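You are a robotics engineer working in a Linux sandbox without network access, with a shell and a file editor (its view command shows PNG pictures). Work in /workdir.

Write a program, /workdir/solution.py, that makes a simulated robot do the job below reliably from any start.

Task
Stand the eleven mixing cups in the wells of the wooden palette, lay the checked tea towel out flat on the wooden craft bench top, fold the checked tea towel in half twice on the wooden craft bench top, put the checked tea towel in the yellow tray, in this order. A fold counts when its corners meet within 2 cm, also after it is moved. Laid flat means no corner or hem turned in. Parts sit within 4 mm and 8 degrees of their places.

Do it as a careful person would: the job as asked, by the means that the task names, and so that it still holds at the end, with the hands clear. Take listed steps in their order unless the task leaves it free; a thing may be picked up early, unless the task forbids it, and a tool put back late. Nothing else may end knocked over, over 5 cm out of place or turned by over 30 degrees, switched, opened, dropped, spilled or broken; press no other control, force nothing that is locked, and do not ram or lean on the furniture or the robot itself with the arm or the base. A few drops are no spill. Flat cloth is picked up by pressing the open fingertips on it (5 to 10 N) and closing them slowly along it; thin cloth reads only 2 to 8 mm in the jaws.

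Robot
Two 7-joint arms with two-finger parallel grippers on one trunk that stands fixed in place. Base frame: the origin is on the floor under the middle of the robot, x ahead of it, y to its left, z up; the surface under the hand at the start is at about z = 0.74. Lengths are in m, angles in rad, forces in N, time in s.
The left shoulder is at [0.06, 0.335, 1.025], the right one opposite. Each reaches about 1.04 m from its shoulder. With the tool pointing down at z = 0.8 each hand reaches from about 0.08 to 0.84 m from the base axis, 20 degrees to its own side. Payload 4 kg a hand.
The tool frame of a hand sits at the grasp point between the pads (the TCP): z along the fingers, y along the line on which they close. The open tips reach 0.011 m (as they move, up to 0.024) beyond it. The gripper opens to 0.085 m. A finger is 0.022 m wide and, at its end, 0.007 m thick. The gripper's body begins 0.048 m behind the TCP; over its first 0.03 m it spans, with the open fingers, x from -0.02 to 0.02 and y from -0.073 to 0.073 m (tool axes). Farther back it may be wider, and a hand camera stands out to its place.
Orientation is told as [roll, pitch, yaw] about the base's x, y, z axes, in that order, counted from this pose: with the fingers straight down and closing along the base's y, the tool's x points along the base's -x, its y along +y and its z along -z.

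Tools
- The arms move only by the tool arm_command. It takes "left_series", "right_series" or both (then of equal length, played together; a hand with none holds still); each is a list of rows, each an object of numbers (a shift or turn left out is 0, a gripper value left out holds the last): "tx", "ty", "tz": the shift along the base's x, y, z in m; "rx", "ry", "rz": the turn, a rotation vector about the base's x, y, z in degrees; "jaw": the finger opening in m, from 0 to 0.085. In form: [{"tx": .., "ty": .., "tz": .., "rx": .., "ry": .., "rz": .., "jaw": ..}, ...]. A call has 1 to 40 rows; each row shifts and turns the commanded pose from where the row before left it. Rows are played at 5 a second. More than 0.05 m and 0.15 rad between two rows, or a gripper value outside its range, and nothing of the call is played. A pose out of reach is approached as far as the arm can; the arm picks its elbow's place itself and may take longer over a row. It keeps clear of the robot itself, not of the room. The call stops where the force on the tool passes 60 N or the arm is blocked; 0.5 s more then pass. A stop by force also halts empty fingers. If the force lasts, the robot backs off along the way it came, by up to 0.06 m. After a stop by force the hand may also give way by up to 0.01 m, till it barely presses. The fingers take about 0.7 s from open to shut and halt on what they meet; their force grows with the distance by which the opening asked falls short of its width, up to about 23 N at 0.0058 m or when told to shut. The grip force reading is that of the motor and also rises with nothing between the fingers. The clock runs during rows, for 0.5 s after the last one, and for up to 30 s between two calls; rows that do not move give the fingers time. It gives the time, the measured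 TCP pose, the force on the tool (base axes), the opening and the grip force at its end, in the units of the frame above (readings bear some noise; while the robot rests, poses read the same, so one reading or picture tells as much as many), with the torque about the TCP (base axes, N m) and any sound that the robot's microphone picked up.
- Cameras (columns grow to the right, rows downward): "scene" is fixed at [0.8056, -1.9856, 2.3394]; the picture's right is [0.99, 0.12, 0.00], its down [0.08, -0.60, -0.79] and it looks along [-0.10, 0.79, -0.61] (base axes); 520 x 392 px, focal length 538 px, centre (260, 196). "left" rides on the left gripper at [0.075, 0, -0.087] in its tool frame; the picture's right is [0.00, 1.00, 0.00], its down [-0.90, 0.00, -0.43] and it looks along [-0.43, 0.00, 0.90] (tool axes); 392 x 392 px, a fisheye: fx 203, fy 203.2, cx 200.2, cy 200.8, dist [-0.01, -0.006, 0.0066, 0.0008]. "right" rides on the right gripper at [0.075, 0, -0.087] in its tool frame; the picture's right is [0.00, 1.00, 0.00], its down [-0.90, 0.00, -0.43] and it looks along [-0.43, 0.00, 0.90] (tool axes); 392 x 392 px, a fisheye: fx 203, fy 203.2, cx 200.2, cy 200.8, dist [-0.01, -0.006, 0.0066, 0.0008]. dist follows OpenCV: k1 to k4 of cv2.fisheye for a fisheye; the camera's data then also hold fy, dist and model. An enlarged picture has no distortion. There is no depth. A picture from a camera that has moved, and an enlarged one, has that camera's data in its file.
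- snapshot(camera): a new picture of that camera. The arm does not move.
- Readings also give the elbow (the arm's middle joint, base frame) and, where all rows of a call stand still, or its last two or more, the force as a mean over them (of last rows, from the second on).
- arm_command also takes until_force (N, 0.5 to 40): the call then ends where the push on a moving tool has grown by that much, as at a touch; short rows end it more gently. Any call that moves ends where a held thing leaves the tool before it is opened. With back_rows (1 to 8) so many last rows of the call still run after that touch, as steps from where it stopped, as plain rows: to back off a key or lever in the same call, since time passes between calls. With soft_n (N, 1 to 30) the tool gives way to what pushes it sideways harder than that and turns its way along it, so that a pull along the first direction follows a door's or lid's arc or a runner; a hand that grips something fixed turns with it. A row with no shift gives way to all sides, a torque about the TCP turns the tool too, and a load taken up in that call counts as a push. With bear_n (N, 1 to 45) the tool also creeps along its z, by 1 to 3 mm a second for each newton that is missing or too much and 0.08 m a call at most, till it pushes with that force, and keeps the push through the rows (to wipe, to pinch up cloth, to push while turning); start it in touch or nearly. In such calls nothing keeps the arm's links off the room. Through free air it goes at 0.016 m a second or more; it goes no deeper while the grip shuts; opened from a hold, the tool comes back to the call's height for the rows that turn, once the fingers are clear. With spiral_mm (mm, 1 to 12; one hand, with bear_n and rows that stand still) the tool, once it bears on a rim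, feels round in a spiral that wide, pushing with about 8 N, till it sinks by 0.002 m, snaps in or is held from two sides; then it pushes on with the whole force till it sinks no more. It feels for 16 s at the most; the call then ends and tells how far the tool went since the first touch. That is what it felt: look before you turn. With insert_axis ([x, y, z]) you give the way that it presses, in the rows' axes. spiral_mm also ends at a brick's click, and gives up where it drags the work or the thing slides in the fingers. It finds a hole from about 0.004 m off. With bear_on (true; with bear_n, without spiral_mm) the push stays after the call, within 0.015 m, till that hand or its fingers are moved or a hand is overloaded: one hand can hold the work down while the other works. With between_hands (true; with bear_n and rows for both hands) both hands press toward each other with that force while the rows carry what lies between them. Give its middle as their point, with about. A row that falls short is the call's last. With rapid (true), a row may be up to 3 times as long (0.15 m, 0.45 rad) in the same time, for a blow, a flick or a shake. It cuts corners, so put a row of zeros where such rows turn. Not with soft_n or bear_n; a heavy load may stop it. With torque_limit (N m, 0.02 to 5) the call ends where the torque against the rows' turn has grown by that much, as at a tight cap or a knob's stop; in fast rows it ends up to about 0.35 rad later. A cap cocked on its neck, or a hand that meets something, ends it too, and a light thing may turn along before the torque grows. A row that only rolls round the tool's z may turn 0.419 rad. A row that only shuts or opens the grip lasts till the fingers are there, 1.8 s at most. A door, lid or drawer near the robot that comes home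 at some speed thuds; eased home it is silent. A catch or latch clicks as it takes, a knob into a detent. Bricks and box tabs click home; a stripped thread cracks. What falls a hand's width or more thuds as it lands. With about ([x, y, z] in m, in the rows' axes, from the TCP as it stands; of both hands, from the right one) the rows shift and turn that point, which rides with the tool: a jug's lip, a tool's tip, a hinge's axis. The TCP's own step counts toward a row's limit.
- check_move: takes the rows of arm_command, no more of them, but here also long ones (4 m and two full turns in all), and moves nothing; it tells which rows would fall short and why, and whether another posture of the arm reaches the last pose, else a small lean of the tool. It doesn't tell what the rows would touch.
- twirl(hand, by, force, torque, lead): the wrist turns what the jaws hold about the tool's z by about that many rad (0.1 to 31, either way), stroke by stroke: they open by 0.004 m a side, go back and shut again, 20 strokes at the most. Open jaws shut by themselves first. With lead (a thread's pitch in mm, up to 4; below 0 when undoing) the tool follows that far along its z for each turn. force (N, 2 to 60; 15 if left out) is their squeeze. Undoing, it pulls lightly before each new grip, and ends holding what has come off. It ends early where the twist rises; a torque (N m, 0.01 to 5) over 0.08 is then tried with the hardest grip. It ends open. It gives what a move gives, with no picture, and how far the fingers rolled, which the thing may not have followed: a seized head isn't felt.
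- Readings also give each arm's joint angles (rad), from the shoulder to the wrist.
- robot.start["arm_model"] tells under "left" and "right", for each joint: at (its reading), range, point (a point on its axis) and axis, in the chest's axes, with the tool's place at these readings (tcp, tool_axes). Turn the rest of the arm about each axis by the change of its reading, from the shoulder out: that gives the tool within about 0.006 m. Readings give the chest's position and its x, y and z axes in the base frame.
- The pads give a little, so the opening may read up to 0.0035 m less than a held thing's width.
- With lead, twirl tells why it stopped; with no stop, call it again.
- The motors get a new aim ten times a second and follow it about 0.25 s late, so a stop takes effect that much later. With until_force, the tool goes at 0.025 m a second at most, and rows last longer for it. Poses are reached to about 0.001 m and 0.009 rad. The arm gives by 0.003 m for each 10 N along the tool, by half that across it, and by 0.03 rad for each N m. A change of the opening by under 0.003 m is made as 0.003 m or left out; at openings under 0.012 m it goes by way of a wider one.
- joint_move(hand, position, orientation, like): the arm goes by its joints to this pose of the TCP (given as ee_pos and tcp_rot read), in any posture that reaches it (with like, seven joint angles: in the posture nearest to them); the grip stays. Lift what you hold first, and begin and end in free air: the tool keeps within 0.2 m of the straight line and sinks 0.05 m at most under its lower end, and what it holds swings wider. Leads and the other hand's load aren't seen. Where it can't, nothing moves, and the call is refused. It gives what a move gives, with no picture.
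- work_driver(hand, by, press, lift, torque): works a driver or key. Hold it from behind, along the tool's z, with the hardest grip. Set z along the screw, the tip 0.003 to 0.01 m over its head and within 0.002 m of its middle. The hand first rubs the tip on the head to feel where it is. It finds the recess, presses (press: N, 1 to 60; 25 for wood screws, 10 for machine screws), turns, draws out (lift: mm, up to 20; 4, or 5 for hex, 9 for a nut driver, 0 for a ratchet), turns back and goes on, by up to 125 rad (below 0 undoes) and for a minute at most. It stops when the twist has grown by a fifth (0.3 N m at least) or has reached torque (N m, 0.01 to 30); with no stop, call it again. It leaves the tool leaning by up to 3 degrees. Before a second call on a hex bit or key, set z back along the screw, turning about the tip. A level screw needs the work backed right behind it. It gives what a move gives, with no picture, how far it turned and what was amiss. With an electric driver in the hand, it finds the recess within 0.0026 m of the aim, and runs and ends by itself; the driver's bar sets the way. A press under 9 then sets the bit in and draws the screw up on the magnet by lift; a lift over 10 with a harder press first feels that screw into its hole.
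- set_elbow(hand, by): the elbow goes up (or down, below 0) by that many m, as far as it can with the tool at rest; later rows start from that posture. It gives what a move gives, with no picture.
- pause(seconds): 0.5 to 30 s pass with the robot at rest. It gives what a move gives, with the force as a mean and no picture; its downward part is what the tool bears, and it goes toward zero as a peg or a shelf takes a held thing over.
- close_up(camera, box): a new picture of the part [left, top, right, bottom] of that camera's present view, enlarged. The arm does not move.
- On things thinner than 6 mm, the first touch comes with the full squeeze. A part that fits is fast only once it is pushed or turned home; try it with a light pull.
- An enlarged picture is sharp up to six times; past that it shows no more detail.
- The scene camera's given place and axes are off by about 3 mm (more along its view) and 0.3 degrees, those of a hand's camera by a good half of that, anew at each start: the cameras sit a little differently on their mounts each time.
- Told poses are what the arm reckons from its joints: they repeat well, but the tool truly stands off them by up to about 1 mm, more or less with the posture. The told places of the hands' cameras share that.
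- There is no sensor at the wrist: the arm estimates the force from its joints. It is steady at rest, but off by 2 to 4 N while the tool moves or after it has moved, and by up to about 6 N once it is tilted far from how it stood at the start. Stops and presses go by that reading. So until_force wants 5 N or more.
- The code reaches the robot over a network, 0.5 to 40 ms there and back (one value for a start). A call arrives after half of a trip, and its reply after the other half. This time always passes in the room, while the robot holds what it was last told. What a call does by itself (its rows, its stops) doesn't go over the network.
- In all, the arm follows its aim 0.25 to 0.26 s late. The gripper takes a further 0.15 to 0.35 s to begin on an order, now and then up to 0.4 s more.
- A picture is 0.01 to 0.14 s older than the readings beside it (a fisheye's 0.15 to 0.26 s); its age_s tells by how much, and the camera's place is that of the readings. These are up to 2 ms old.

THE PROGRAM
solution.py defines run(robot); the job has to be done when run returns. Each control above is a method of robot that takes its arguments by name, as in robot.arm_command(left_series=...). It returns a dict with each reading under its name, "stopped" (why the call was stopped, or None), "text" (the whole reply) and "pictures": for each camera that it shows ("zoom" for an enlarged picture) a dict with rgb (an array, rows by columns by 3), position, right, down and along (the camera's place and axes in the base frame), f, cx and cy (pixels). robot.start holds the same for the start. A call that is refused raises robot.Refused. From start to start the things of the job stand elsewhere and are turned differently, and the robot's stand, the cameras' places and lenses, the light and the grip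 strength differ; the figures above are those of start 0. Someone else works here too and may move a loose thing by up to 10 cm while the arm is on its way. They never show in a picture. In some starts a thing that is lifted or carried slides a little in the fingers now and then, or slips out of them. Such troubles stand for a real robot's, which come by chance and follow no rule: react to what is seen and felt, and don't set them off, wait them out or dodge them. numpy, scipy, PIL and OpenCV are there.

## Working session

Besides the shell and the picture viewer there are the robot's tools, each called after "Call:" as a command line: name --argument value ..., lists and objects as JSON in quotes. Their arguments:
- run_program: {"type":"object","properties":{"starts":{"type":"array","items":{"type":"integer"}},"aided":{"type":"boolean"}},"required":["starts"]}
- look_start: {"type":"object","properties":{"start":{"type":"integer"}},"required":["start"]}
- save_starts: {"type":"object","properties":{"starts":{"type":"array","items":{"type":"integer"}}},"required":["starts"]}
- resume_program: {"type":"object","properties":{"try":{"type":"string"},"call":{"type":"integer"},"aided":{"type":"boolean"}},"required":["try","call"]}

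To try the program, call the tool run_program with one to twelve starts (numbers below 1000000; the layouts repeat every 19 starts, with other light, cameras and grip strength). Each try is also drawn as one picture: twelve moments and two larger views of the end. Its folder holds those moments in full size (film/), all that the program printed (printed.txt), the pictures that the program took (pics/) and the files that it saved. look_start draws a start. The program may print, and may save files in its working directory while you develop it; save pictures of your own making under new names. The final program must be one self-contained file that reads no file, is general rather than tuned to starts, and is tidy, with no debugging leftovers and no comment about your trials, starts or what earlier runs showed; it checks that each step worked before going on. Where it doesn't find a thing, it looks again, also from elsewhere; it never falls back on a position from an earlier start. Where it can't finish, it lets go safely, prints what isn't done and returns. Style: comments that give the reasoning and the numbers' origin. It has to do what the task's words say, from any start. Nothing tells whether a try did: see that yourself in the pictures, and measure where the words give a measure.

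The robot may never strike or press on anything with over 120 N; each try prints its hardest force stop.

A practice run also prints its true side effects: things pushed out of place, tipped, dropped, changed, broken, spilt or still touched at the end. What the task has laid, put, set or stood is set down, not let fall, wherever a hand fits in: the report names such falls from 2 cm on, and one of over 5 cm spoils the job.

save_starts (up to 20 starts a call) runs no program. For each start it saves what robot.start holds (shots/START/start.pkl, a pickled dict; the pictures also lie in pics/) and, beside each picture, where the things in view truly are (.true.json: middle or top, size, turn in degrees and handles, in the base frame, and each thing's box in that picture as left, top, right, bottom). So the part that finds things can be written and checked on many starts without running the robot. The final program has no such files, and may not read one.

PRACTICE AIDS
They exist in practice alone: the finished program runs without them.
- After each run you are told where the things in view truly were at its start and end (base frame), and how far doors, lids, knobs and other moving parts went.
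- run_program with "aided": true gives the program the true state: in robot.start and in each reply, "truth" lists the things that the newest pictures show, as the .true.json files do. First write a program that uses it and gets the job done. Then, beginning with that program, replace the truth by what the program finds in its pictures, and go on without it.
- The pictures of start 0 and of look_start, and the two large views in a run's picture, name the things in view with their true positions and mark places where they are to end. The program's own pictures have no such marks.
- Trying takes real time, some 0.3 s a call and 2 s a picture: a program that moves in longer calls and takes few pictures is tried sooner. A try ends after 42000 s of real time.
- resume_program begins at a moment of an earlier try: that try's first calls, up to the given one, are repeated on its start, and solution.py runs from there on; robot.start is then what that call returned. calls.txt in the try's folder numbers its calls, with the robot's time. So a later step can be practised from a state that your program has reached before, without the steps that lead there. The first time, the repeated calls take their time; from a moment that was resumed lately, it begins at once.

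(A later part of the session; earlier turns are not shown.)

View /workdir/view/m.jpg

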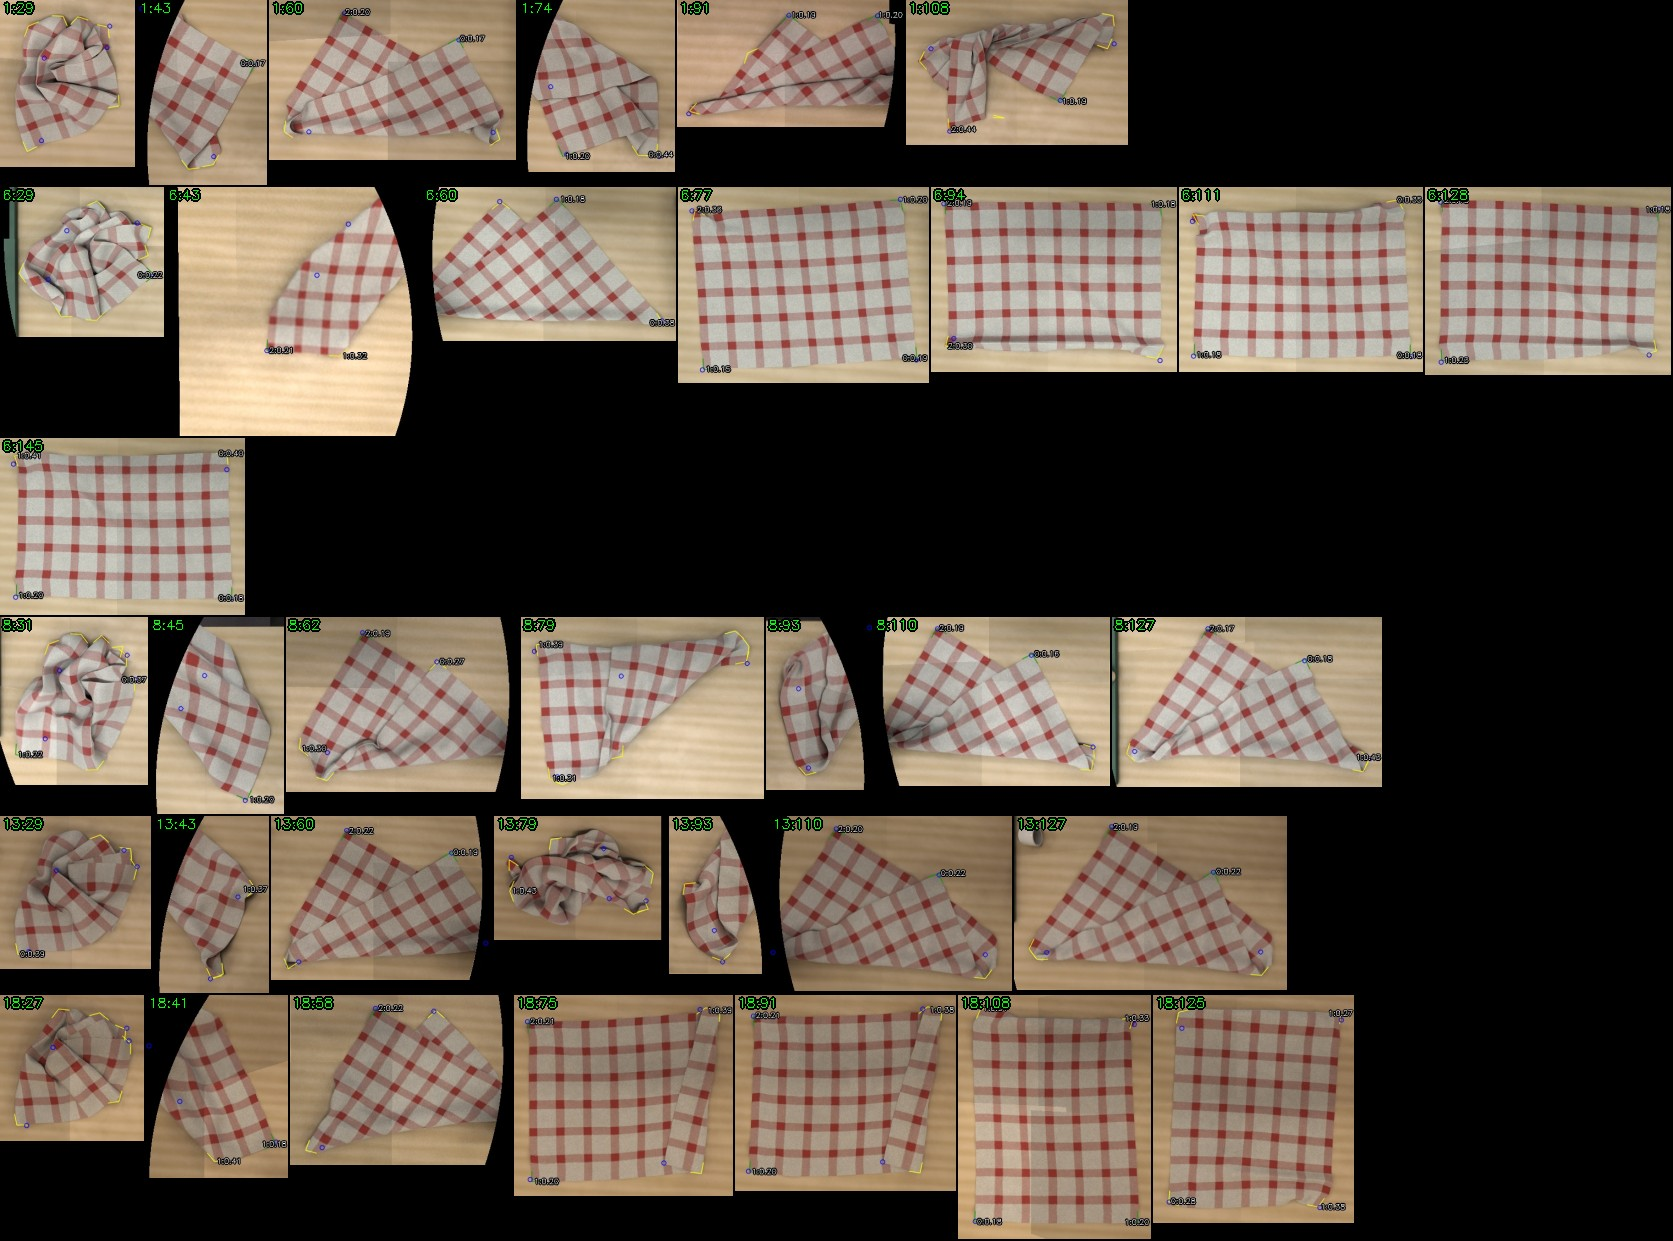

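```bash
cd /workdir && ls -la . src dev && wc -l src/*.py dev/*.py
```

```text
.:
total 108
drwxr-xr-x  9 agent agent  4096 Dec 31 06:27 .
drwxr-xr-x 22 root  root   4096 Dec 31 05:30 ..
drwxr-xr-x  2 agent agent  4096 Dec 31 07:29 dev
drwxr-xr-x  2 agent agent  4096 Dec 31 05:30 pics
drwxr-xr-x 31 agent agent  4096 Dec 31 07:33 runs
drwxr-xr-x 21 agent agent  4096 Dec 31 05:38 shots
-rw-r--r--  1 agent agent 63787 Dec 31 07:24 solution.py
drwxr-xr-x  2 agent agent  4096 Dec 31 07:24 src
drwxr-xr-x  3 agent agent  4096 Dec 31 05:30 start0
drwxr-xr-x  2 agent agent  4096 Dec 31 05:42 view

dev:
total 152
drwxr-xr-x 2 agent agent  4096 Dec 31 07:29 .
drwxr-xr-x 9 agent agent  4096 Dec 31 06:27 ..
-rw-r--r-- 1 agent agent   559 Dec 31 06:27 build.py
-rw-r--r-- 1 agent agent   458 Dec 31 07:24 ed.py
-rw-r--r-- 1 agent agent  1208 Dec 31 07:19 flow.py
-rw-r--r-- 1 agent agent  3512 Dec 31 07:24 hooks.py
-rw-r--r-- 1 agent agent  2642 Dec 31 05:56 kin.py
-rw-r--r-- 1 agent agent  5842 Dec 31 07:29 mock.py
-rw-r--r-- 1 agent agent   932 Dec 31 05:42 mont.py
-rw-r--r-- 1 agent agent 59797 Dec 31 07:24 sol.py
-rw-r--r-- 1 agent agent   681 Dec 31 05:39 summ.py
-rw-r--r-- 1 agent agent   939 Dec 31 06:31 t_corner.py
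-rw-r--r-- 1 agent agent   759 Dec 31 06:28 t_pat.py
-rw-r--r-- 1 agent agent  1099 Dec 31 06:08 vis.py
-rw-r--r-- 1 agent agent  1472 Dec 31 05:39 x1.py
-rw-r--r-- 1 agent agent   749 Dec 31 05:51 x2.py
-rw-r--r-- 1 agent agent  1448 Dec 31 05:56 x3.py
-rw-r--r-- 1 agent agent   389 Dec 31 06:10 x4.py
-rw-r--r-- 1 agent agent 10102 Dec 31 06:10 x_base.py
-rw-r--r-- 1 agent agent   730 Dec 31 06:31 y1.py
-rw-r--r-- 1 agent agent  3983 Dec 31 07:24 y2.py

src:
total 80
drwxr-xr-x 2 agent agent 4096 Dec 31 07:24 .
drwxr-xr-x 9 agent agent 4096 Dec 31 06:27 ..
-rw-r--r-- 1 agent agent 2173 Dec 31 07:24 p0_head.py
-rw-r--r-- 1 agent agent 9318 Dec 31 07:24 p1_arms.py
-rw-r--r-- 1 agent agent 6277 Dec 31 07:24 p2_views.py
-rw-r--r-- 1 agent agent 5467 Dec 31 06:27 p3_bench.py
-rw-r--r-- 1 agent agent 3808 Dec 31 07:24 p4_cups_seen.py
-rw-r--r-- 1 agent agent 7526 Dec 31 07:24 p5_cups_job.py
-rw-r--r-- 1 agent agent 5846 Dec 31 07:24 p6_towel_seen.py
-rw-r--r-- 1 agent agent 9478 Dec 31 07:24 p7_towel_hands.py
-rw-r--r-- 1 agent agent 6383 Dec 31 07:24 p8_towel_job.py
    67 src/p0_head.py
   194 src/p1_arms.py
   135 src/p2_views.py
   121 src/p3_bench.py
    82 src/p4_cups_seen.py
   147 src/p5_cups_job.py
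   113 src/p6_towel_seen.py
   197 src/p7_towel_hands.py
   149 src/p8_towel_job.py
    10 dev/build.py
     9 dev/ed.py
    24 dev/flow.py
    52 dev/hooks.py
    45 dev/kin.py
    68 dev/mock.py
    15 dev/mont.py
  1273 dev/sol.py
    11 dev/summ.py
    17 dev/t_corner.py
    10 dev/t_pat.py
    20 dev/vis.py
    21 dev/x1.py
    13 dev/x2.py
    18 dev/x3.py
     8 dev/x4.py
   171 dev/x_base.py
    14 dev/y1.py
    66 dev/y2.py
  3070 total
```

```bash
cd /workdir && cat src/p0*.py src/p1*.py src/p2*.py
```

```text
"""Stand eleven mixing cups in a palette, then spread, fold and put away a tea towel.

Everything is found with the two hand cameras: the scene camera stands somewhere else at
each start and may see next to nothing. Their pictures are projected onto level planes of
known height, which gives metric top views without any depth.

Lengths are in m, forces in N and angles in degrees, unless a comment says otherwise.
"""
import itertools
from dataclasses import dataclass
from functools import cached_property

import cv2
import numpy as np
from scipy import ndimage
from scipy.optimize import least_squares, minimize
from scipy.spatial.transform import Rotation

HANDS = ("left", "right")
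SIDE = {"left": 1, "right": -1}
OTHER = {"left": "right", "right": "left"}
UP = np.array([0.0, 0.0, 1.0])
BENCH_Z = 0.74  # from the robot's data sheet


class Trouble(Exception):
    """A step did not go as planned; the caller may look again and retry."""


class Slipped(Trouble):
    """What a hand held has left its fingers."""


def unit(vector):
    vector = np.asarray(vector, float)
    return vector / max(np.linalg.norm(vector), 1e-12)


def direction(angle):
    """The level unit vector at this angle from the base's x."""
    return np.array([np.cos(np.radians(angle)), np.sin(np.radians(angle))])


def bearing(vector):
    return float(np.degrees(np.arctan2(vector[1], vector[0])))


def wrap(angle, about=0.0, period=360.0):
    """The equivalent of an angle that lies nearest to `about`."""
    return about + (angle - about + period / 2) % period - period / 2


def cross(a, b):
    return a[0] * b[1] - a[1] * b[0]


def at_height(xy, z):
    xy = np.asarray(xy, float)[..., :2]
    return np.concatenate([xy, np.full(xy.shape[:-1] + (1,), z)], axis=-1)


def climb(score, start, steps):
    """The parameters near `start` at which a score is highest; `steps` are the first strides."""
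    simplex = np.vstack([np.zeros(len(steps)), np.eye(len(steps))])
    best = minimize(lambda x: -score(start + x * steps), simplex[0], method="Nelder-Mead",
                    options={"initial_simplex": simplex, "xatol": 0.03, "fatol": 1.0})
    return start + best.x * steps
# ----------------------------------------------------------------------------------------
# Arms
#
# A pose is [x, y, z, heading, lean about x, lean about y] of the TCP. With no lean the
# fingers point down, the camera sits towards the heading and the jaws close across it.
# The heading is never wrapped, so a path cannot wind the wrist the wrong way round.
# ----------------------------------------------------------------------------------------

SHOULDER = {hand: np.array([0.06, 0.335 * SIDE[hand], 1.025]) for hand in HANDS}
UPPER_ARM, FOREARM, WRIST_TO_TCP = 0.421, 0.314, 0.310  # between the arm model's joints
WRIST_SPANS = 0.265, 0.722  # shoulder to wrist; the elbow's range allows 0.244 to 0.735
FINGER_WIDTH, FINGER_THICKNESS, JAW_MAX = 0.022, 0.007, 0.085
CAMERA_IN_TOOL = np.array([0.075, 0.0, -0.087])
ROW_KEYS = ("tx", "ty", "tz", "rx", "ry", "rz")
ROW_SHIFT, ROW_TURN, CALL_ROWS = 0.04, 8.3, 40  # inside arm_command's limits


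def tip_length(opening):
    """How far the fingertips reach beyond the TCP: they swing on an arc, fitted to the
    data sheet's 0.024 m when shut and 0.011 m when open."""
    return 0.024 - 0.055 + np.sqrt(0.055 ** 2 - (opening / 2 - 0.007) ** 2)


def tool_axes(pose):
    lean = Rotation.from_rotvec([pose[4], pose[5], 0.0], degrees=True)
    turn = Rotation.from_euler("z", pose[3], degrees=True)
    return (lean * turn).as_matrix() @ np.diag([1.0, -1.0, -1.0])


def tool_pose(point, heading, lean=0.0, towards=None, offset=(0.0, 0.0, 0.0)):
    """The pose that puts `offset` (tool frame) at `point`, with the fingers swung by `lean`
    from straight down towards a bearing (by default the heading)."""
    x, y = lean * direction(heading if towards is None else towards)
    pose = np.array([0.0, 0.0, 0.0, heading, y, -x])
    pose[:3] = np.asarray(point, float) - tool_axes(pose) @ np.asarray(offset, float)
    return pose


def shifted(pose, x=0.0, y=0.0, z=0.0):
    return pose + np.array([x, y, z, 0.0, 0.0, 0.0])


def azimuth(hand, point):
    """The heading at which the last joint is in the middle of its range."""
    return bearing(np.asarray(point)[:2] - SHOULDER[hand][:2])


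def wrist_offset(hand, pose):
    return pose[:3] - WRIST_TO_TCP * tool_axes(pose)[:, 2] - SHOULDER[hand]


def in_reach(hand, pose):
    """Whether the arm, elbow up, holds this pose with its joints short of their ends."""
    wrist = wrist_offset(hand, pose)
    span, along = np.linalg.norm(wrist), unit(wrist)
    if not WRIST_SPANS[0] < span < WRIST_SPANS[1]:
        return False
    cosine = (UPPER_ARM ** 2 + span ** 2 - FOREARM ** 2) / (2 * UPPER_ARM * span)
    upward = unit(UP - along[2] * along)
    elbow = UPPER_ARM * (cosine * along + np.sqrt(1 - cosine ** 2) * upward)
    return unit(wrist - elbow) @ tool_axes(pose)[:, 2] > np.cos(1.9)  # joint 6 ends at 2.04 rad


def drawn_in(hand, pose):
    """The nearest pose that the elbow's range allows: the straight way between two poses in
    reach may leave it."""
    wrist = wrist_offset(hand, pose)
    return shifted(pose, *(unit(wrist) * np.clip(np.linalg.norm(wrist), *WRIST_SPANS) - wrist))


def reaching_pose(hand, point, heading, offset):
    """A pose in free air, leaning away from the shoulder no more than the reach demands."""
    for lean in sorted(range(-40, 65, 5), key=abs):
        pose = tool_pose(point, heading, lean, azimuth(hand, point), offset)
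        if in_reach(hand, pose):
            return pose
    raise Trouble(f"the {hand} hand cannot reach {np.round(point, 2)}")


class Arms:
    """Absolute moves on top of arm_command's relative rows."""

    def __init__(self, robot):
        self.robot = robot
        self.readings = robot.start
        self.aim = {}      # the commanded pose, which the robot does not tell
        self.samples = {}  # how many readings that estimate rests on
        if "t" not in self.readings: self.readings = robot.pause(seconds=0.5)  # DEV
        for hand in HANDS:
            self.resync(hand, 0.0)

    def call(self, control, **arguments):
        try:
            reply = getattr(self.robot, control)(**arguments)
        except self.robot.Refused as refusal:
            raise Trouble(f"{control} was refused: {refusal}") from refusal
        if "t" in reply:
            self.readings = reply
        dev_call(control, arguments, reply)  # DEV
        return reply

    def opening(self, hand):
        return self.readings[f"{hand}_gripper_width"]

    def force(self, hand):
        return np.array(self.readings[f"{hand}_wrist_force"])

    def pose(self, hand, near_heading=None):
        """The measured pose."""
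        told = Rotation.from_euler("xyz", self.readings[f"{hand}_tcp_rot"])
        up = told.apply([0.0, 0.0, 1.0])
        lean = unit([-up[1], up[0], 0.0]) * np.arccos(np.clip(up[2], -1.0, 1.0))
        heading = bearing((Rotation.from_rotvec(-lean) * told).apply([-1.0, 0.0, 0.0]))
        heading = wrap(heading, self.aim[hand][3] if near_heading is None else near_heading)
        return np.array([*self.readings[f"{hand}_ee_pos"], heading, *np.degrees(lean[:2])])

    def resync(self, hand, near_heading=None):
        self.aim[hand] = self.pose(hand, near_heading)
        self.samples[hand] = 0

    def rows(self, paths, shift, turn):
        """Rows through the hands' waypoints, in step, and the pose that each row aims at."""
        aims = {hand: [self.aim[hand]] for hand in paths}
        for waypoints in zip(*(np.atleast_2d(path) for path in paths.values())):
            legs = [goal - aims[hand][-1] for hand, goal in zip(paths, waypoints)]
            need = max(max(np.linalg.norm(leg[:3]) / shift,
                           (abs(leg[3]) + np.linalg.norm(leg[4:])) / turn) for leg in legs)
            for hand, goal in zip(paths, waypoints):
                poses = np.linspace(aims[hand][-1], goal, int(need) + 2)[1:]
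                aims[hand].extend(drawn_in(hand, pose) for pose in poses)
        rows = {hand: [] for hand in paths}
        for hand, poses in aims.items():
            for a, b in zip(poses, poses[1:]):
                swing = Rotation.from_matrix(tool_axes(b) @ tool_axes(a).T)
                values = [*(b - a)[:3], *swing.as_rotvec(degrees=True)]
                rows[hand].append(dict(zip(ROW_KEYS, map(float, values))))
        return rows, aims

    def can_move(self, paths):
        rows, _ = self.rows(paths, 0.3, 45.0)
        reply = self.call("check_move", **{f"{hand}_series": rows[hand] for hand in paths})
        return not any("would fall short" in key for key in reply)

    def move(self, paths, jaw=None, step=ROW_SHIFT, rapid=False, **options):
        """Take each hand through its waypoints. Returns False if until_force ended the
        move, and raises Trouble if anything else kept a hand from arriving."""
        if rapid:  # quick, yet the arms settle within the call
            rows, aims = self.rows(paths, 2.5 * step, 2.5 * ROW_TURN)
            options["rapid"] = True
        else:
            rows, aims = self.rows(paths, step, ROW_TURN)
        for hand in paths:
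            width = jaw.get(hand) if isinstance(jaw, dict) else jaw
            if width is not None:
                rows[hand][0]["jaw"] = float(width)
        for first in range(0, len(next(iter(rows.values()))), CALL_ROWS):
            part = {f"{hand}_series": rows[hand][first:first + CALL_ROWS] for hand in paths}
            reply = self.call("arm_command", **part, **options)
            why = reply["stopped"] or next((f"{key}: {reply[key]}" for key in reply
                                            if "out of reach" in key), None)
            if why:
                for hand in paths:
                    passed = np.array(aims[hand][first:first + CALL_ROWS + 1])[:, 3]
                    self.resync(hand, (passed.min() + passed.max()) / 2)
                if "as much as was asked" in why:
                    return False
                raise (Slipped if "left the tool" in why else Trouble)(why)
        for hand in paths:
            # Readings scatter by 1 mm about the commanded pose, so they are averaged.
            goal = aims[hand][-1]
            self.samples[hand] = min(self.samples[hand] + 1, 6)
            self.aim[hand] = goal + (self.pose(hand, goal[3]) - goal) / self.samples[hand]
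        return True

    def shift(self, hands, x=0.0, y=0.0, z=0.0, **options):
        return self.move({hand: shifted(self.aim[hand], x, y, z) for hand in hands}, **options)

    def set_jaws(self, hands, *widths, **options):
        """One standing row for each of the widths."""
        rows = [{"jaw": float(width)} for width in widths]
        reply = self.call("arm_command", **{f"{hand}_series": rows for hand in hands}, **options)
        if options or reply["stopped"]:
            for hand in hands:
                self.resync(hand)

    def wait(self, seconds):
        self.call("pause", seconds=seconds)

    def go_home(self, hand):
        """Into a known posture, elbow up and every rolling joint near the middle of its
        range: the arms may start with the wrist wound almost to either of its ends."""
        self.call("joint_move", hand=hand, position=[0.42, 0.335 * SIDE[hand], 1.08],
                  orientation=[0.0, 0.0, np.pi], like=[0.0, 0.2, 0.0, 1.6, 0.0, 1.3, 0.0])
        self.resync(hand, 0.0)
# ----------------------------------------------------------------------------------------
# Cameras and top views
# ----------------------------------------------------------------------------------------

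def camera_coordinates(picture, points):
    offset = np.asarray(points, float) - picture["position"]
    return offset @ picture["right"], offset @ picture["down"], offset @ picture["along"]


def project(picture, points):
    """Pixel (column, row) of points in the base frame."""
    x, y, z = camera_coordinates(picture, points)
    if picture.get("model") == "fisheye":
        radius = np.hypot(x, y) + 1e-12
        angle = np.arctan2(radius, z)
        scale = angle * np.polyval([*picture["dist"][::-1], 1.0], angle ** 2) / radius
    else:
        scale = 1.0 / np.maximum(z, 1e-6)
    return np.stack([picture["cx"] + picture["f"] * x * scale,
                     picture["cy"] + picture.get("fy", picture["f"]) * y * scale], axis=-1)


def colours(rgb, blur=0.8):
    """Redness log(R/G), yellowness log(G/B) and log brightness. Ratios are the same in sun
    and shade, and a camera's colour cast only adds a constant to them."""
    logs = np.log(cv2.GaussianBlur(rgb.astype(np.float32), (0, 0), blur) + 4.0)
    return logs[..., 0] - logs[..., 1], logs[..., 1] - logs[..., 2], logs.max(axis=-1)


def disc(radius):
    size = 2 * max(1, round(radius)) + 1
    return cv2.getStructuringElement(cv2.MORPH_ELLIPSE, (size, size))


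def opened(mask, radius):
    return cv2.morphologyEx(mask.astype(np.uint8), cv2.MORPH_OPEN, disc(radius)) > 0


def closed(mask, radius):
    return cv2.morphologyEx(mask.astype(np.uint8), cv2.MORPH_CLOSE, disc(radius)) > 0


def largest_part(mask, weight=None):
    """The connected part of a mask that is biggest, or that holds most of `weight`."""
    labels, count = ndimage.label(mask)
    sizes = ndimage.sum(mask if weight is None else weight, labels, range(1, count + 1))
    return labels == 1 + np.argmax(sizes) if count else mask


class TopView:
    """Hand camera pictures projected onto a level plane: rows run along x, columns along y.
    Where pictures overlap, the later one wins."""

    def __init__(self, pictures, low, high, z, cell):
        self.low, self.z, self.cell = np.asarray(low, float), z, cell
        self.eye = np.asarray(pictures[-1]["position"])
        axes = [np.arange(a, b, cell) for a, b in zip(low, high)]
        self.xy = np.stack(np.meshgrid(*axes, indexing="ij"), axis=-1)
        points = at_height(self.xy, z)
        self.rgb = np.zeros(points.shape, np.uint8)
        self.seen = np.zeros(points.shape[:2], bool)
        for picture in pictures:
            pixels = project(picture, points).astype(np.float32)
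            x, y, along = camera_coordinates(picture, points)
            # The hand's own fingers begin 7 degrees below the lens axis, and the fisheye's
            # image circle ends 59 degrees from it.
            good = (y < 0.12 * along) & (np.hypot(x, y) < 1.65 * along)
            good &= np.all((pixels >= 0) & (pixels <= picture["rgb"].shape[0] - 1), axis=-1)
            self.rgb[good] = cv2.remap(picture["rgb"], pixels, None, cv2.INTER_LINEAR)[good]
            self.seen |= good
        self.redness, self.yellowness, self.brightness = colours(self.rgb)

    def sample(self, layer, xy):
        """A layer's values at points of the plane."""
        index = np.moveaxis((np.asarray(xy) - self.low) / self.cell, -1, 0)
        return ndimage.map_coordinates(layer, index, output=float, order=1, mode="nearest")

    def outline(self, mask):
        """The longest outline in a mask, counter-clockwise, a point for each cell."""
        contours, _ = cv2.findContours(mask.astype(np.uint8), cv2.RETR_EXTERNAL,
                                       cv2.CHAIN_APPROX_NONE)
        return self.low + self.cell * max(contours, key=len)[:, 0, ::-1]

    def area(self, mask):
        return np.count_nonzero(mask) * self.cell ** 2


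class Eyes:
    """The hand cameras."""

    def __init__(self, arms):
        self.arms = arms
        self.mount_error = {hand: np.zeros(3) for hand in HANDS}  # in the tool frame
        self.last = {}  # each camera's last snapshot, and the pose that it was taken at
        for hand in HANDS:
            self.snapshot(hand)

    def corrected(self, hand, picture):
        error = tool_axes(self.arms.pose(hand)) @ self.mount_error[hand]
        return dict(picture, position=np.asarray(picture["position"]) - error)

    def snapshot(self, hand):
        picture = self.corrected(hand, self.arms.call("snapshot", camera=hand)["pictures"][hand])
        self.last[hand] = picture, self.arms.pose(hand)
        return picture

    def close_up(self, hand, low, high, z):
        """An enlarged picture of a level rectangle. The camera rides on the tool, so any
        earlier snapshot tells where in the present view that lies."""
        (picture, then), now = self.last[hand], self.arms.pose(hand)
        corners = at_height(list(itertools.product(*zip(low, high))), z)
        in_tool = (corners - now[:3]) @ tool_axes(now)
        pixels = project(picture, then[:3] + in_tool @ tool_axes(then).T)
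        size = picture["rgb"].shape[0]
        first = np.clip(pixels.min(axis=0), 0, size - 20)
        last = np.clip(pixels.max(axis=0), first + 20, size)
        reply = self.arms.call("close_up", camera=hand, box=[*first.tolist(), *last.tolist()])
        return self.corrected(hand, reply["pictures"]["zoom"])

    def tiles(self, hand, low, high, z, count=2):
        """Close-ups that cover a level rectangle in count x count parts."""
        size = np.subtract(high, low) / count
        return [self.close_up(hand, low + size * tile, low + size * tile + size, z)
                for tile in itertools.product(range(count), repeat=2)]


def viewing_pose(hand, xy, height, heading=0.0):
    """The pose with the camera this high above a point of the bench. With the fingers down
    it sees 31 degrees to either side along the heading, and far more across it."""
    return reaching_pose(hand, at_height(xy, BENCH_Z + height), heading, CAMERA_IN_TOOL)


def resting_pose(hand, heading=0.0):
    """Out of the other hand's way and sight."""
    return tool_pose([0.42, 0.42 * SIDE[hand], 1.03], heading)
```

```bash
cd /workdir && cat src/p3*.py src/p4*.py src/p5*.py
```

```text
# ----------------------------------------------------------------------------------------
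# The bench, the green board and the tray. Their sizes are measured, their places are not
# known beforehand.
# ----------------------------------------------------------------------------------------

BOARD_SIZE, BOARD_Z = (0.35, 0.27), BENCH_Z + 0.011
TRAY_SIZE, TRAY_FLOOR_Z, TRAY_RIM_Z = (0.27, 0.22), BENCH_Z + 0.004, BENCH_Z + 0.024


@dataclass
class Rectangle:
    centre: np.ndarray
    angle: float  # of the long side
    size: tuple

    @classmethod
    def around(cls, points):
        centre, size, angle = cv2.minAreaRect(np.asarray(points, np.float32) * 1000)
        if size[0] < size[1]:
            size, angle = size[::-1], angle + 90
        return cls(np.array(centre) / 1000, wrap(angle, period=180), tuple(np.array(size) / 1000))

    @property
    def axes(self):
        return np.array([direction(self.angle), direction(self.angle + 90)])

    @property
    def corners(self):
        signs = np.array([[-1, -1], [1, -1], [1, 1], [-1, 1]])
        return self.centre + (signs * self.size / 2) @ self.axes

    def outside(self, xy):
        """How far points lie beyond the sides; negative inside."""
        local = (np.asarray(xy)[..., :2] - self.centre) @ self.axes.T
        return np.max(np.abs(local) - np.array(self.size) / 2, axis=-1)


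def green_mask(view):
    """The board has a redness of -0.3, everything else on the bench one above -0.05."""
    return opened(view.seen & (view.redness < -0.12) & (view.yellowness > 0.03), 1)


def board_mask(view):
    return largest_part(closed(green_mask(view), 0.02 / view.cell))


def tray_mask(view):
    """The tray's yellowness is above 0.7, that of the woods below 0.55."""
    return largest_part(opened(view.seen & (view.yellowness > 0.62) & (view.redness < 0.4), 2))


def find_rectangle(eyes, hand, name, mask_of, size, z, near=None):
    """Find a coloured rectangle of known size: look, move over what shows of it and look
    again until it shows whole. Where nothing shows, the hand searches its side of the bench."""
    side = SIDE[hand]
    search = [(0.48, 0.33 * side), (0.48, 0.05 * side), (0.62, 0.33 * side), (0.40, 0.45 * side)]
    spot = search.pop(0) if near is None else near
    for _ in range(8):
        eyes.arms.move({hand: viewing_pose(hand, spot, 0.43)}, jaw=JAW_MAX, rapid=True)
        view = TopView([eyes.snapshot(hand)], np.subtract(spot, (0.3, 0.45)),
                       np.add(spot, (0.3, 0.45)), z, 0.0015)
        mask = mask_of(view)
        if view.area(mask) > 0.1 * size[0] * size[1]:
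            found = Rectangle.around(view.outline(mask))
            log(name, found)  # DEV
            whole = np.abs(np.subtract(found.size, size)).max() < 0.02
            if whole and np.linalg.norm(found.centre - spot) < 0.06:
                return Rectangle(found.centre, found.angle, size), view
            if np.linalg.norm(found.centre - spot) > 0.01:
                spot = found.centre
                continue
        if not search:
            break
        spot = search.pop(0)
    raise Trouble(f"the {name} was not found")


def find_board(eyes, near=None):
    return find_rectangle(eyes, "right", "green board", board_mask, BOARD_SIZE, BOARD_Z, near)


def find_tray(eyes, near=None):
    return find_rectangle(eyes, "left", "yellow tray", tray_mask, TRAY_SIZE, TRAY_RIM_Z, near)


def wood_extent(view):
    """The least x and the greatest y of the bench top in a view; the floor and the walls
    beyond its edges are grey, with a yellowness 0.2 below the wood's."""
    warm = view.seen & (view.yellowness > 0.15) & (view.redness > 0.05)
    wood = warm & (view.yellowness > np.percentile(view.yellowness[warm], 30) - 0.09)
    xy = view.xy[opened(wood, 0.006 / view.cell)]
    xy = view.eye[:2] + (xy - view.eye[:2]) * (view.eye[2] - BENCH_Z) / (view.eye[2] - view.z)
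    return np.percentile(xy[:, 0], 0.5), np.percentile(xy[:, 1], 99.8)


def slide_tray(eyes, tray, goal):
    """Take the tray by the middle of its right-hand wall, slide its centre to `goal` and
    return where it is then seen."""
    arms = eyes.arms
    for _ in range(3):
        if np.linalg.norm(tray.centre - goal) < 0.012:
            return tray
        heading = wrap(tray.angle, period=90)
        half = tray.size[1 if abs(heading - tray.angle) < 45 else 0] / 2
        wall = tray.centre - (half - 0.002) * direction(heading + 90)  # the wall is 3 mm thick
        grip = tool_pose(at_height(wall, TRAY_FLOOR_Z + 0.006), heading,
                         offset=(0, 0, tip_length(0)))
        arms.move({"left": shifted(grip, z=0.07)}, jaw=0.03, rapid=True)
        # The tray may have been moved meanwhile: yellow must begin right at the wall.
        view = TopView([eyes.snapshot("left")], wall - 0.08, wall + 0.08, TRAY_RIM_Z, 0.002)
        wrong = view.seen & (tray_mask(view) != (tray.outside(view.xy) < 0))
        if view.area(wrong) < 0.1 * view.area(view.seen):
            arms.move({"left": shifted(grip, z=0.02)})
            if arms.move({"left": grip}, until_force=8):
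                arms.set_jaws(["left"], 0, 0, 0)
                if 0.001 < arms.opening("left") < 0.006:
                    arms.shift(["left"], *(goal - tray.centre), step=0.02)
                arms.set_jaws(["left"], 0.025)
        arms.shift(["left"], z=0.07)
        tray, _ = find_tray(eyes, goal)
    raise Trouble("the tray did not slide to where it should")
# ----------------------------------------------------------------------------------------
# Seeing the palette and the cups. All sizes were measured in top views.
# ----------------------------------------------------------------------------------------

PALETTE_SIZE, PALETTE_Z = (0.21, 0.148), BOARD_Z + 0.014
WELL_RADIUS, WELL_FLOOR_Z = 0.017, PALETTE_Z - 0.008
# Three staggered rows, along the palette's long and short side.
WELLS = np.array([(0.052 * (i - (count - 1) / 2), 0.048 * row)
                  for row, count in ((-1, 4), (0, 3), (1, 4)) for i in range(count)])
CUP_HEIGHT, RIM_RADIUS, BASE_RADIUS = 0.026, 0.017, 0.0155
CIRCLE = direction(np.arange(0, 360, 7.5)).T


@dataclass
class Cup:
    centre: np.ndarray
    tilt: float = 0.0     # 0 standing, 90 lying, 180 upside down
    towards: float = 0.0  # the bearing of its mouth

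    @property
    def axis(self):
        up, level = direction(self.tilt)
        return at_height(level * direction(self.towards), up)

    @property
    def height_above_support(self):
        """Of its centre."""
        up, level = np.abs(direction(self.tilt))
        return CUP_HEIGHT / 2 * up + BASE_RADIUS * level


def well_centres(palette):
    return palette.centre + WELLS @ palette.axes


def fit_wells(view, guess):
    """The palette's pose from the edges of its shaded wells, and how enlarged they look."""
    shade = cv2.GaussianBlur(view.brightness, (0, 0), 0.0006 / view.cell)

    def contrast(fit, gap):
        centres = fit[:2] + fit[3] * WELLS @ Rectangle(fit[:2], fit[2], PALETTE_SIZE).axes
        inner, outer = (view.sample(shade, centres[:, None] + (fit[3] * WELL_RADIUS + d) * CIRCLE)
                        for d in (-gap, gap))
        return np.tanh((outer - inner) / 0.15).mean()

    fit = np.array([*guess.centre, guess.angle, 1.0])
    for gap in (0.005, 0.001):
        fit = climb(lambda fit, gap=gap: contrast(fit, gap), fit, [gap, gap, 400 * gap, 5 * gap])
    log('wells', fit, contrast(fit, 0.001))  # DEV
    if contrast(fit, 0.001) < 0.4:
        raise Trouble("the palette's wells were not found")
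    return Rectangle(fit[:2], fit[2], PALETTE_SIZE), fit[3]


def palette_on(board, view):
    """Roughly: the largest patch of wood on the green board."""
    wood = (board.outside(view.xy) < -0.006) & (view.redness > 0.15) & (view.yellowness > 0.25)
    patch = largest_part(closed(opened(wood, 0.003 / view.cell), 0.02 / view.cell))
    if view.area(patch) < 0.5 * np.prod(PALETTE_SIZE):
        raise Trouble("the palette was not found")
    return Rectangle.around(view.outline(patch))


def calibrate(eyes, guess):
    """Find how the right camera sits on its mount, which may be off by more than a cup's
    1.5 mm of play in its well. Seen from opposite headings the palette is displaced by that
    error in opposite ways, and it looks too large if the camera is lower than told."""
    seen = []
    for heading in (90, -90):
        eyes.arms.move({"right": viewing_pose("right", guess.centre, 0.22, heading)}, rapid=True)
        low, high = guess.centre - 0.11, guess.centre + 0.11
        pictures = [eyes.snapshot("right"), *eyes.tiles("right", low, high, PALETTE_Z)]
        dump('calib', pictures=pictures, guess=(guess.centre, guess.angle))  # DEV
        view = TopView(pictures, low, high, PALETTE_Z, 0.0005)
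        seen.append(fit_wells(view, guess))
    (first, second), scales = zip(*seen)
    too_high = (view.eye[2] - PALETTE_Z) * (1 - 1 / np.mean(scales))
    error = at_height((second.centre - first.centre) / 2, too_high)
    eyes.mount_error["right"] += error @ tool_axes(eyes.arms.pose("right"))
    log('mount error', eyes.mount_error["right"])  # DEV
    return Rectangle((first.centre + second.centre) / 2, (first.angle + second.angle) / 2,
                     PALETTE_SIZE)
# ----------------------------------------------------------------------------------------
# Standing the cups in the wells, with the right hand
# ----------------------------------------------------------------------------------------

CUP_OPENING = 0.048    # 7 mm to spare on either side of the rim
CUP_RELEASE = 0.041    # no wider, for the neighbouring rims are only 18 mm away
# The pads close about a point 5 mm from the cup's centre towards its mouth, and the tips
# reach 7 mm past it. That keeps them 3 mm or more off the palette and the board.
GRIP_ON_AXIS = 0.005
GRIP_IN_TOOL = (0.0, 0.0, tip_length(2 * RIM_RADIUS) - 0.007)
LEAN_RANGE = -30, 60   # beyond these the camera or the gripper's body would touch the board


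@dataclass
class CupGrip:
    cup: Cup
    heading: float
    lean: float
    righted: float = 0.0  # by how much its tilt is to be lessened

    @property
    def pose(self):
        return tool_pose(self.cup.centre + GRIP_ON_AXIS * self.cup.axis, self.heading, self.lean,
                         offset=GRIP_IN_TOOL)

    @property
    def mouth_sign(self):
        """1 if the mouth points to the camera's side of the hand, else -1."""
        return 1 if abs(wrap(self.cup.towards - self.heading)) < 90 else -1

    def moved(self, xy, support_z, heading):
        """The same hold with the cup righted and resting somewhere else."""
        cup = Cup(None, self.cup.tilt - self.righted, self.cup.towards + heading - self.heading)
        cup.centre = at_height(xy, support_z + cup.height_above_support)
        return CupGrip(cup, heading, self.lean + self.mouth_sign * self.righted)


def plan_grip(cup, others, palette):
    """The best way to take a cup. One that does not stand is taken across its axis, so that
    leaning the hand rights it; the last 25 degrees it tips upright by itself."""
    standing = cup.tilt == 0
    middle = azimuth("right", cup.centre)
    headings = range(-90, 91, 15) if standing else wrap(cup.towards + np.array([0, 180]), middle)
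    options = []
    for heading, lean in itertools.product(headings, range(LEAN_RANGE[0], 35, 5)):
        grip = CupGrip(cup, heading, lean)
        if abs(heading - middle) > 160 or not in_reach("right", grip.pose):
            continue
        swing = LEAN_RANGE[1] - lean if grip.mouth_sign > 0 else lean - LEAN_RANGE[0]
        # If it cannot be righted in one go, it is laid on its side on the board.
        grip.righted = min(swing, cup.tilt if cup.tilt - swing < 25 else max(cup.tilt - 90, 0))
        # The backs of the open fingers, which are up to 11 mm thick at the height of a rim.
        backs = np.array([(x, y) for x in (-0.011, 0, 0.011) for y in (-0.035, 0.035)])
        backs = cup.centre[:2] + backs @ [direction(heading), direction(heading + 90)]
        gaps = [np.linalg.norm(backs - other.centre[:2], axis=1).min() - RIM_RADIUS
                for other in others]
        if palette.outside(cup.centre) > 0:
            gaps.append(palette.outside(backs).min())
        crowding = max(0.0, 0.006 - min(gaps, default=1.0))
        cost = (cup.tilt - grip.righted + lean ** 2 / 40 + 0.02 * abs(heading) + 4000 * crowding)
        options.append((cost, grip))
    if not options:
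        raise Trouble("a cup is out of reach")
    return min(options, key=lambda option: option[0])[1]


def distance_to_way(points, start, end):
    along = unit(end - start)
    offsets = np.reshape(points, (-1, 2)) - start
    passed = np.clip(offsets @ along, 0, np.linalg.norm(end - start))
    return np.linalg.norm(offsets - np.outer(passed, along), axis=1)


class CupHand:
    def __init__(self, eyes, board, palette):
        self.eyes, self.arms, self.board, self.palette = eyes, eyes.arms, board, palette
        self.cups = []  # all that are known and not in the hand

    def check_hold(self):
        if not 0.027 < self.arms.opening("right") < 0.037:
            raise Slipped("the hand holds no cup")

    def take(self, cup):
        """Look from just above the grip until the cup is seen where the hand aims; take it."""
        self.cups = [other for other in self.cups if other is not cup]
        grip = plan_grip(cup, self.cups, self.palette)
        for _ in range(4):
            aimed = grip.pose
            self.arms.move({"right": shifted(aimed, z=0.055)}, jaw=0.06, rapid=True)
            cup = look_at_cup(self.eyes, cup, self.board, self.palette)
            grip = plan_grip(cup, self.cups, self.palette)
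            if np.all(np.abs(grip.pose - aimed) < [0.006, 0.006, 0.006, 16, 6, 6]):
                break
        log('take', grip)  # DEV
        self.arms.move({"right": shifted(grip.pose, z=0.035)}, jaw=CUP_OPENING)
        if not self.arms.move({"right": grip.pose}, until_force=8):
            raise Trouble("a finger met something on its way down to a cup")
        self.arms.set_jaws(["right"], 0.036, 0.024)
        log('  holds', self.arms.opening('right'))  # DEV
        self.check_hold()
        return grip

    def carry(self, grip, goal):
        """Bring the held cup to just above its goal, as low as the things on the way allow, so
        that it has not far to fall if it slips."""
        near = distance_to_way([cup.centre[:2] for cup in self.cups],
                               grip.cup.centre[:2], goal.cup.centre[:2]) < 0.048
        tops = [cup.centre[2] + cup.height_above_support
                for cup in itertools.compress(self.cups, near)]
        height = max([PALETTE_Z, *tops]) + CUP_HEIGHT / 2 + (0.016 if grip.cup.tilt else 0.008)
        height = max(height, grip.cup.centre[2] + 0.014)
        up, over = (shifted(hold.pose, z=height - hold.cup.centre[2]) for hold in (grip, goal))
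        self.arms.move({"right": up}, step=0.02)
        dev_inhand(self.eyes)  # DEV
        self.arms.move({"right": over}, step=0.03)
        dev_inhand(self.eyes)  # DEV
        self.check_hold()

    def let_go(self):
        self.arms.set_jaws(["right"], CUP_RELEASE)
        self.arms.shift(["right"], z=0.05, step=0.02)

    def stand_in_well(self, grip, well):
        goal = grip.moved(well, WELL_FLOOR_Z, 0.0)
        self.carry(grip, goal)
        self.arms.move({"right": goal.pose}, step=0.004, until_force=6)
        log('  inserted', self.arms.pose('right') - goal.pose, self.arms.force('right'))  # DEV
        if self.arms.pose("right")[2] > goal.pose[2] + 0.004:  # it bears on the well's edge
            self.arms.set_jaws(["right"], 0.024, 0.024, bear_n=6, spiral_mm=5)
            log('  spiral', self.arms.readings['text'][-300:], self.arms.pose('right') - goal.pose)  # DEV
        self.let_go()
        self.cups.append(goal.cup)

    def set_on_board(self, grip):
        """At the spot with the most room around it."""
        steps = np.linspace(-0.5, 0.5, 25)
        spots = np.array(list(itertools.product(steps, steps))) * BOARD_SIZE
        spots = self.board.centre + spots @ self.board.axes
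        room = [-self.board.outside(spots), self.palette.outside(spots)]
        room += [np.linalg.norm(spots - cup.centre[:2], axis=1) - RIM_RADIUS for cup in self.cups]
        goal = grip.moved(spots[np.argmax(np.min(room, axis=0))], BOARD_Z, -90.0)
        self.carry(grip, goal)
        self.arms.move({"right": goal.pose}, step=0.004, until_force=6)
        log('  set down', goal, self.arms.pose('right') - goal.pose, self.arms.force('right'))  # DEV
        scene_shot(self.arms, goal.cup.centre, 0.2)  # DEV
        self.let_go()
        self.cups.append(goal.cup if goal.cup.tilt > 45 else Cup(goal.cup.centre))
```

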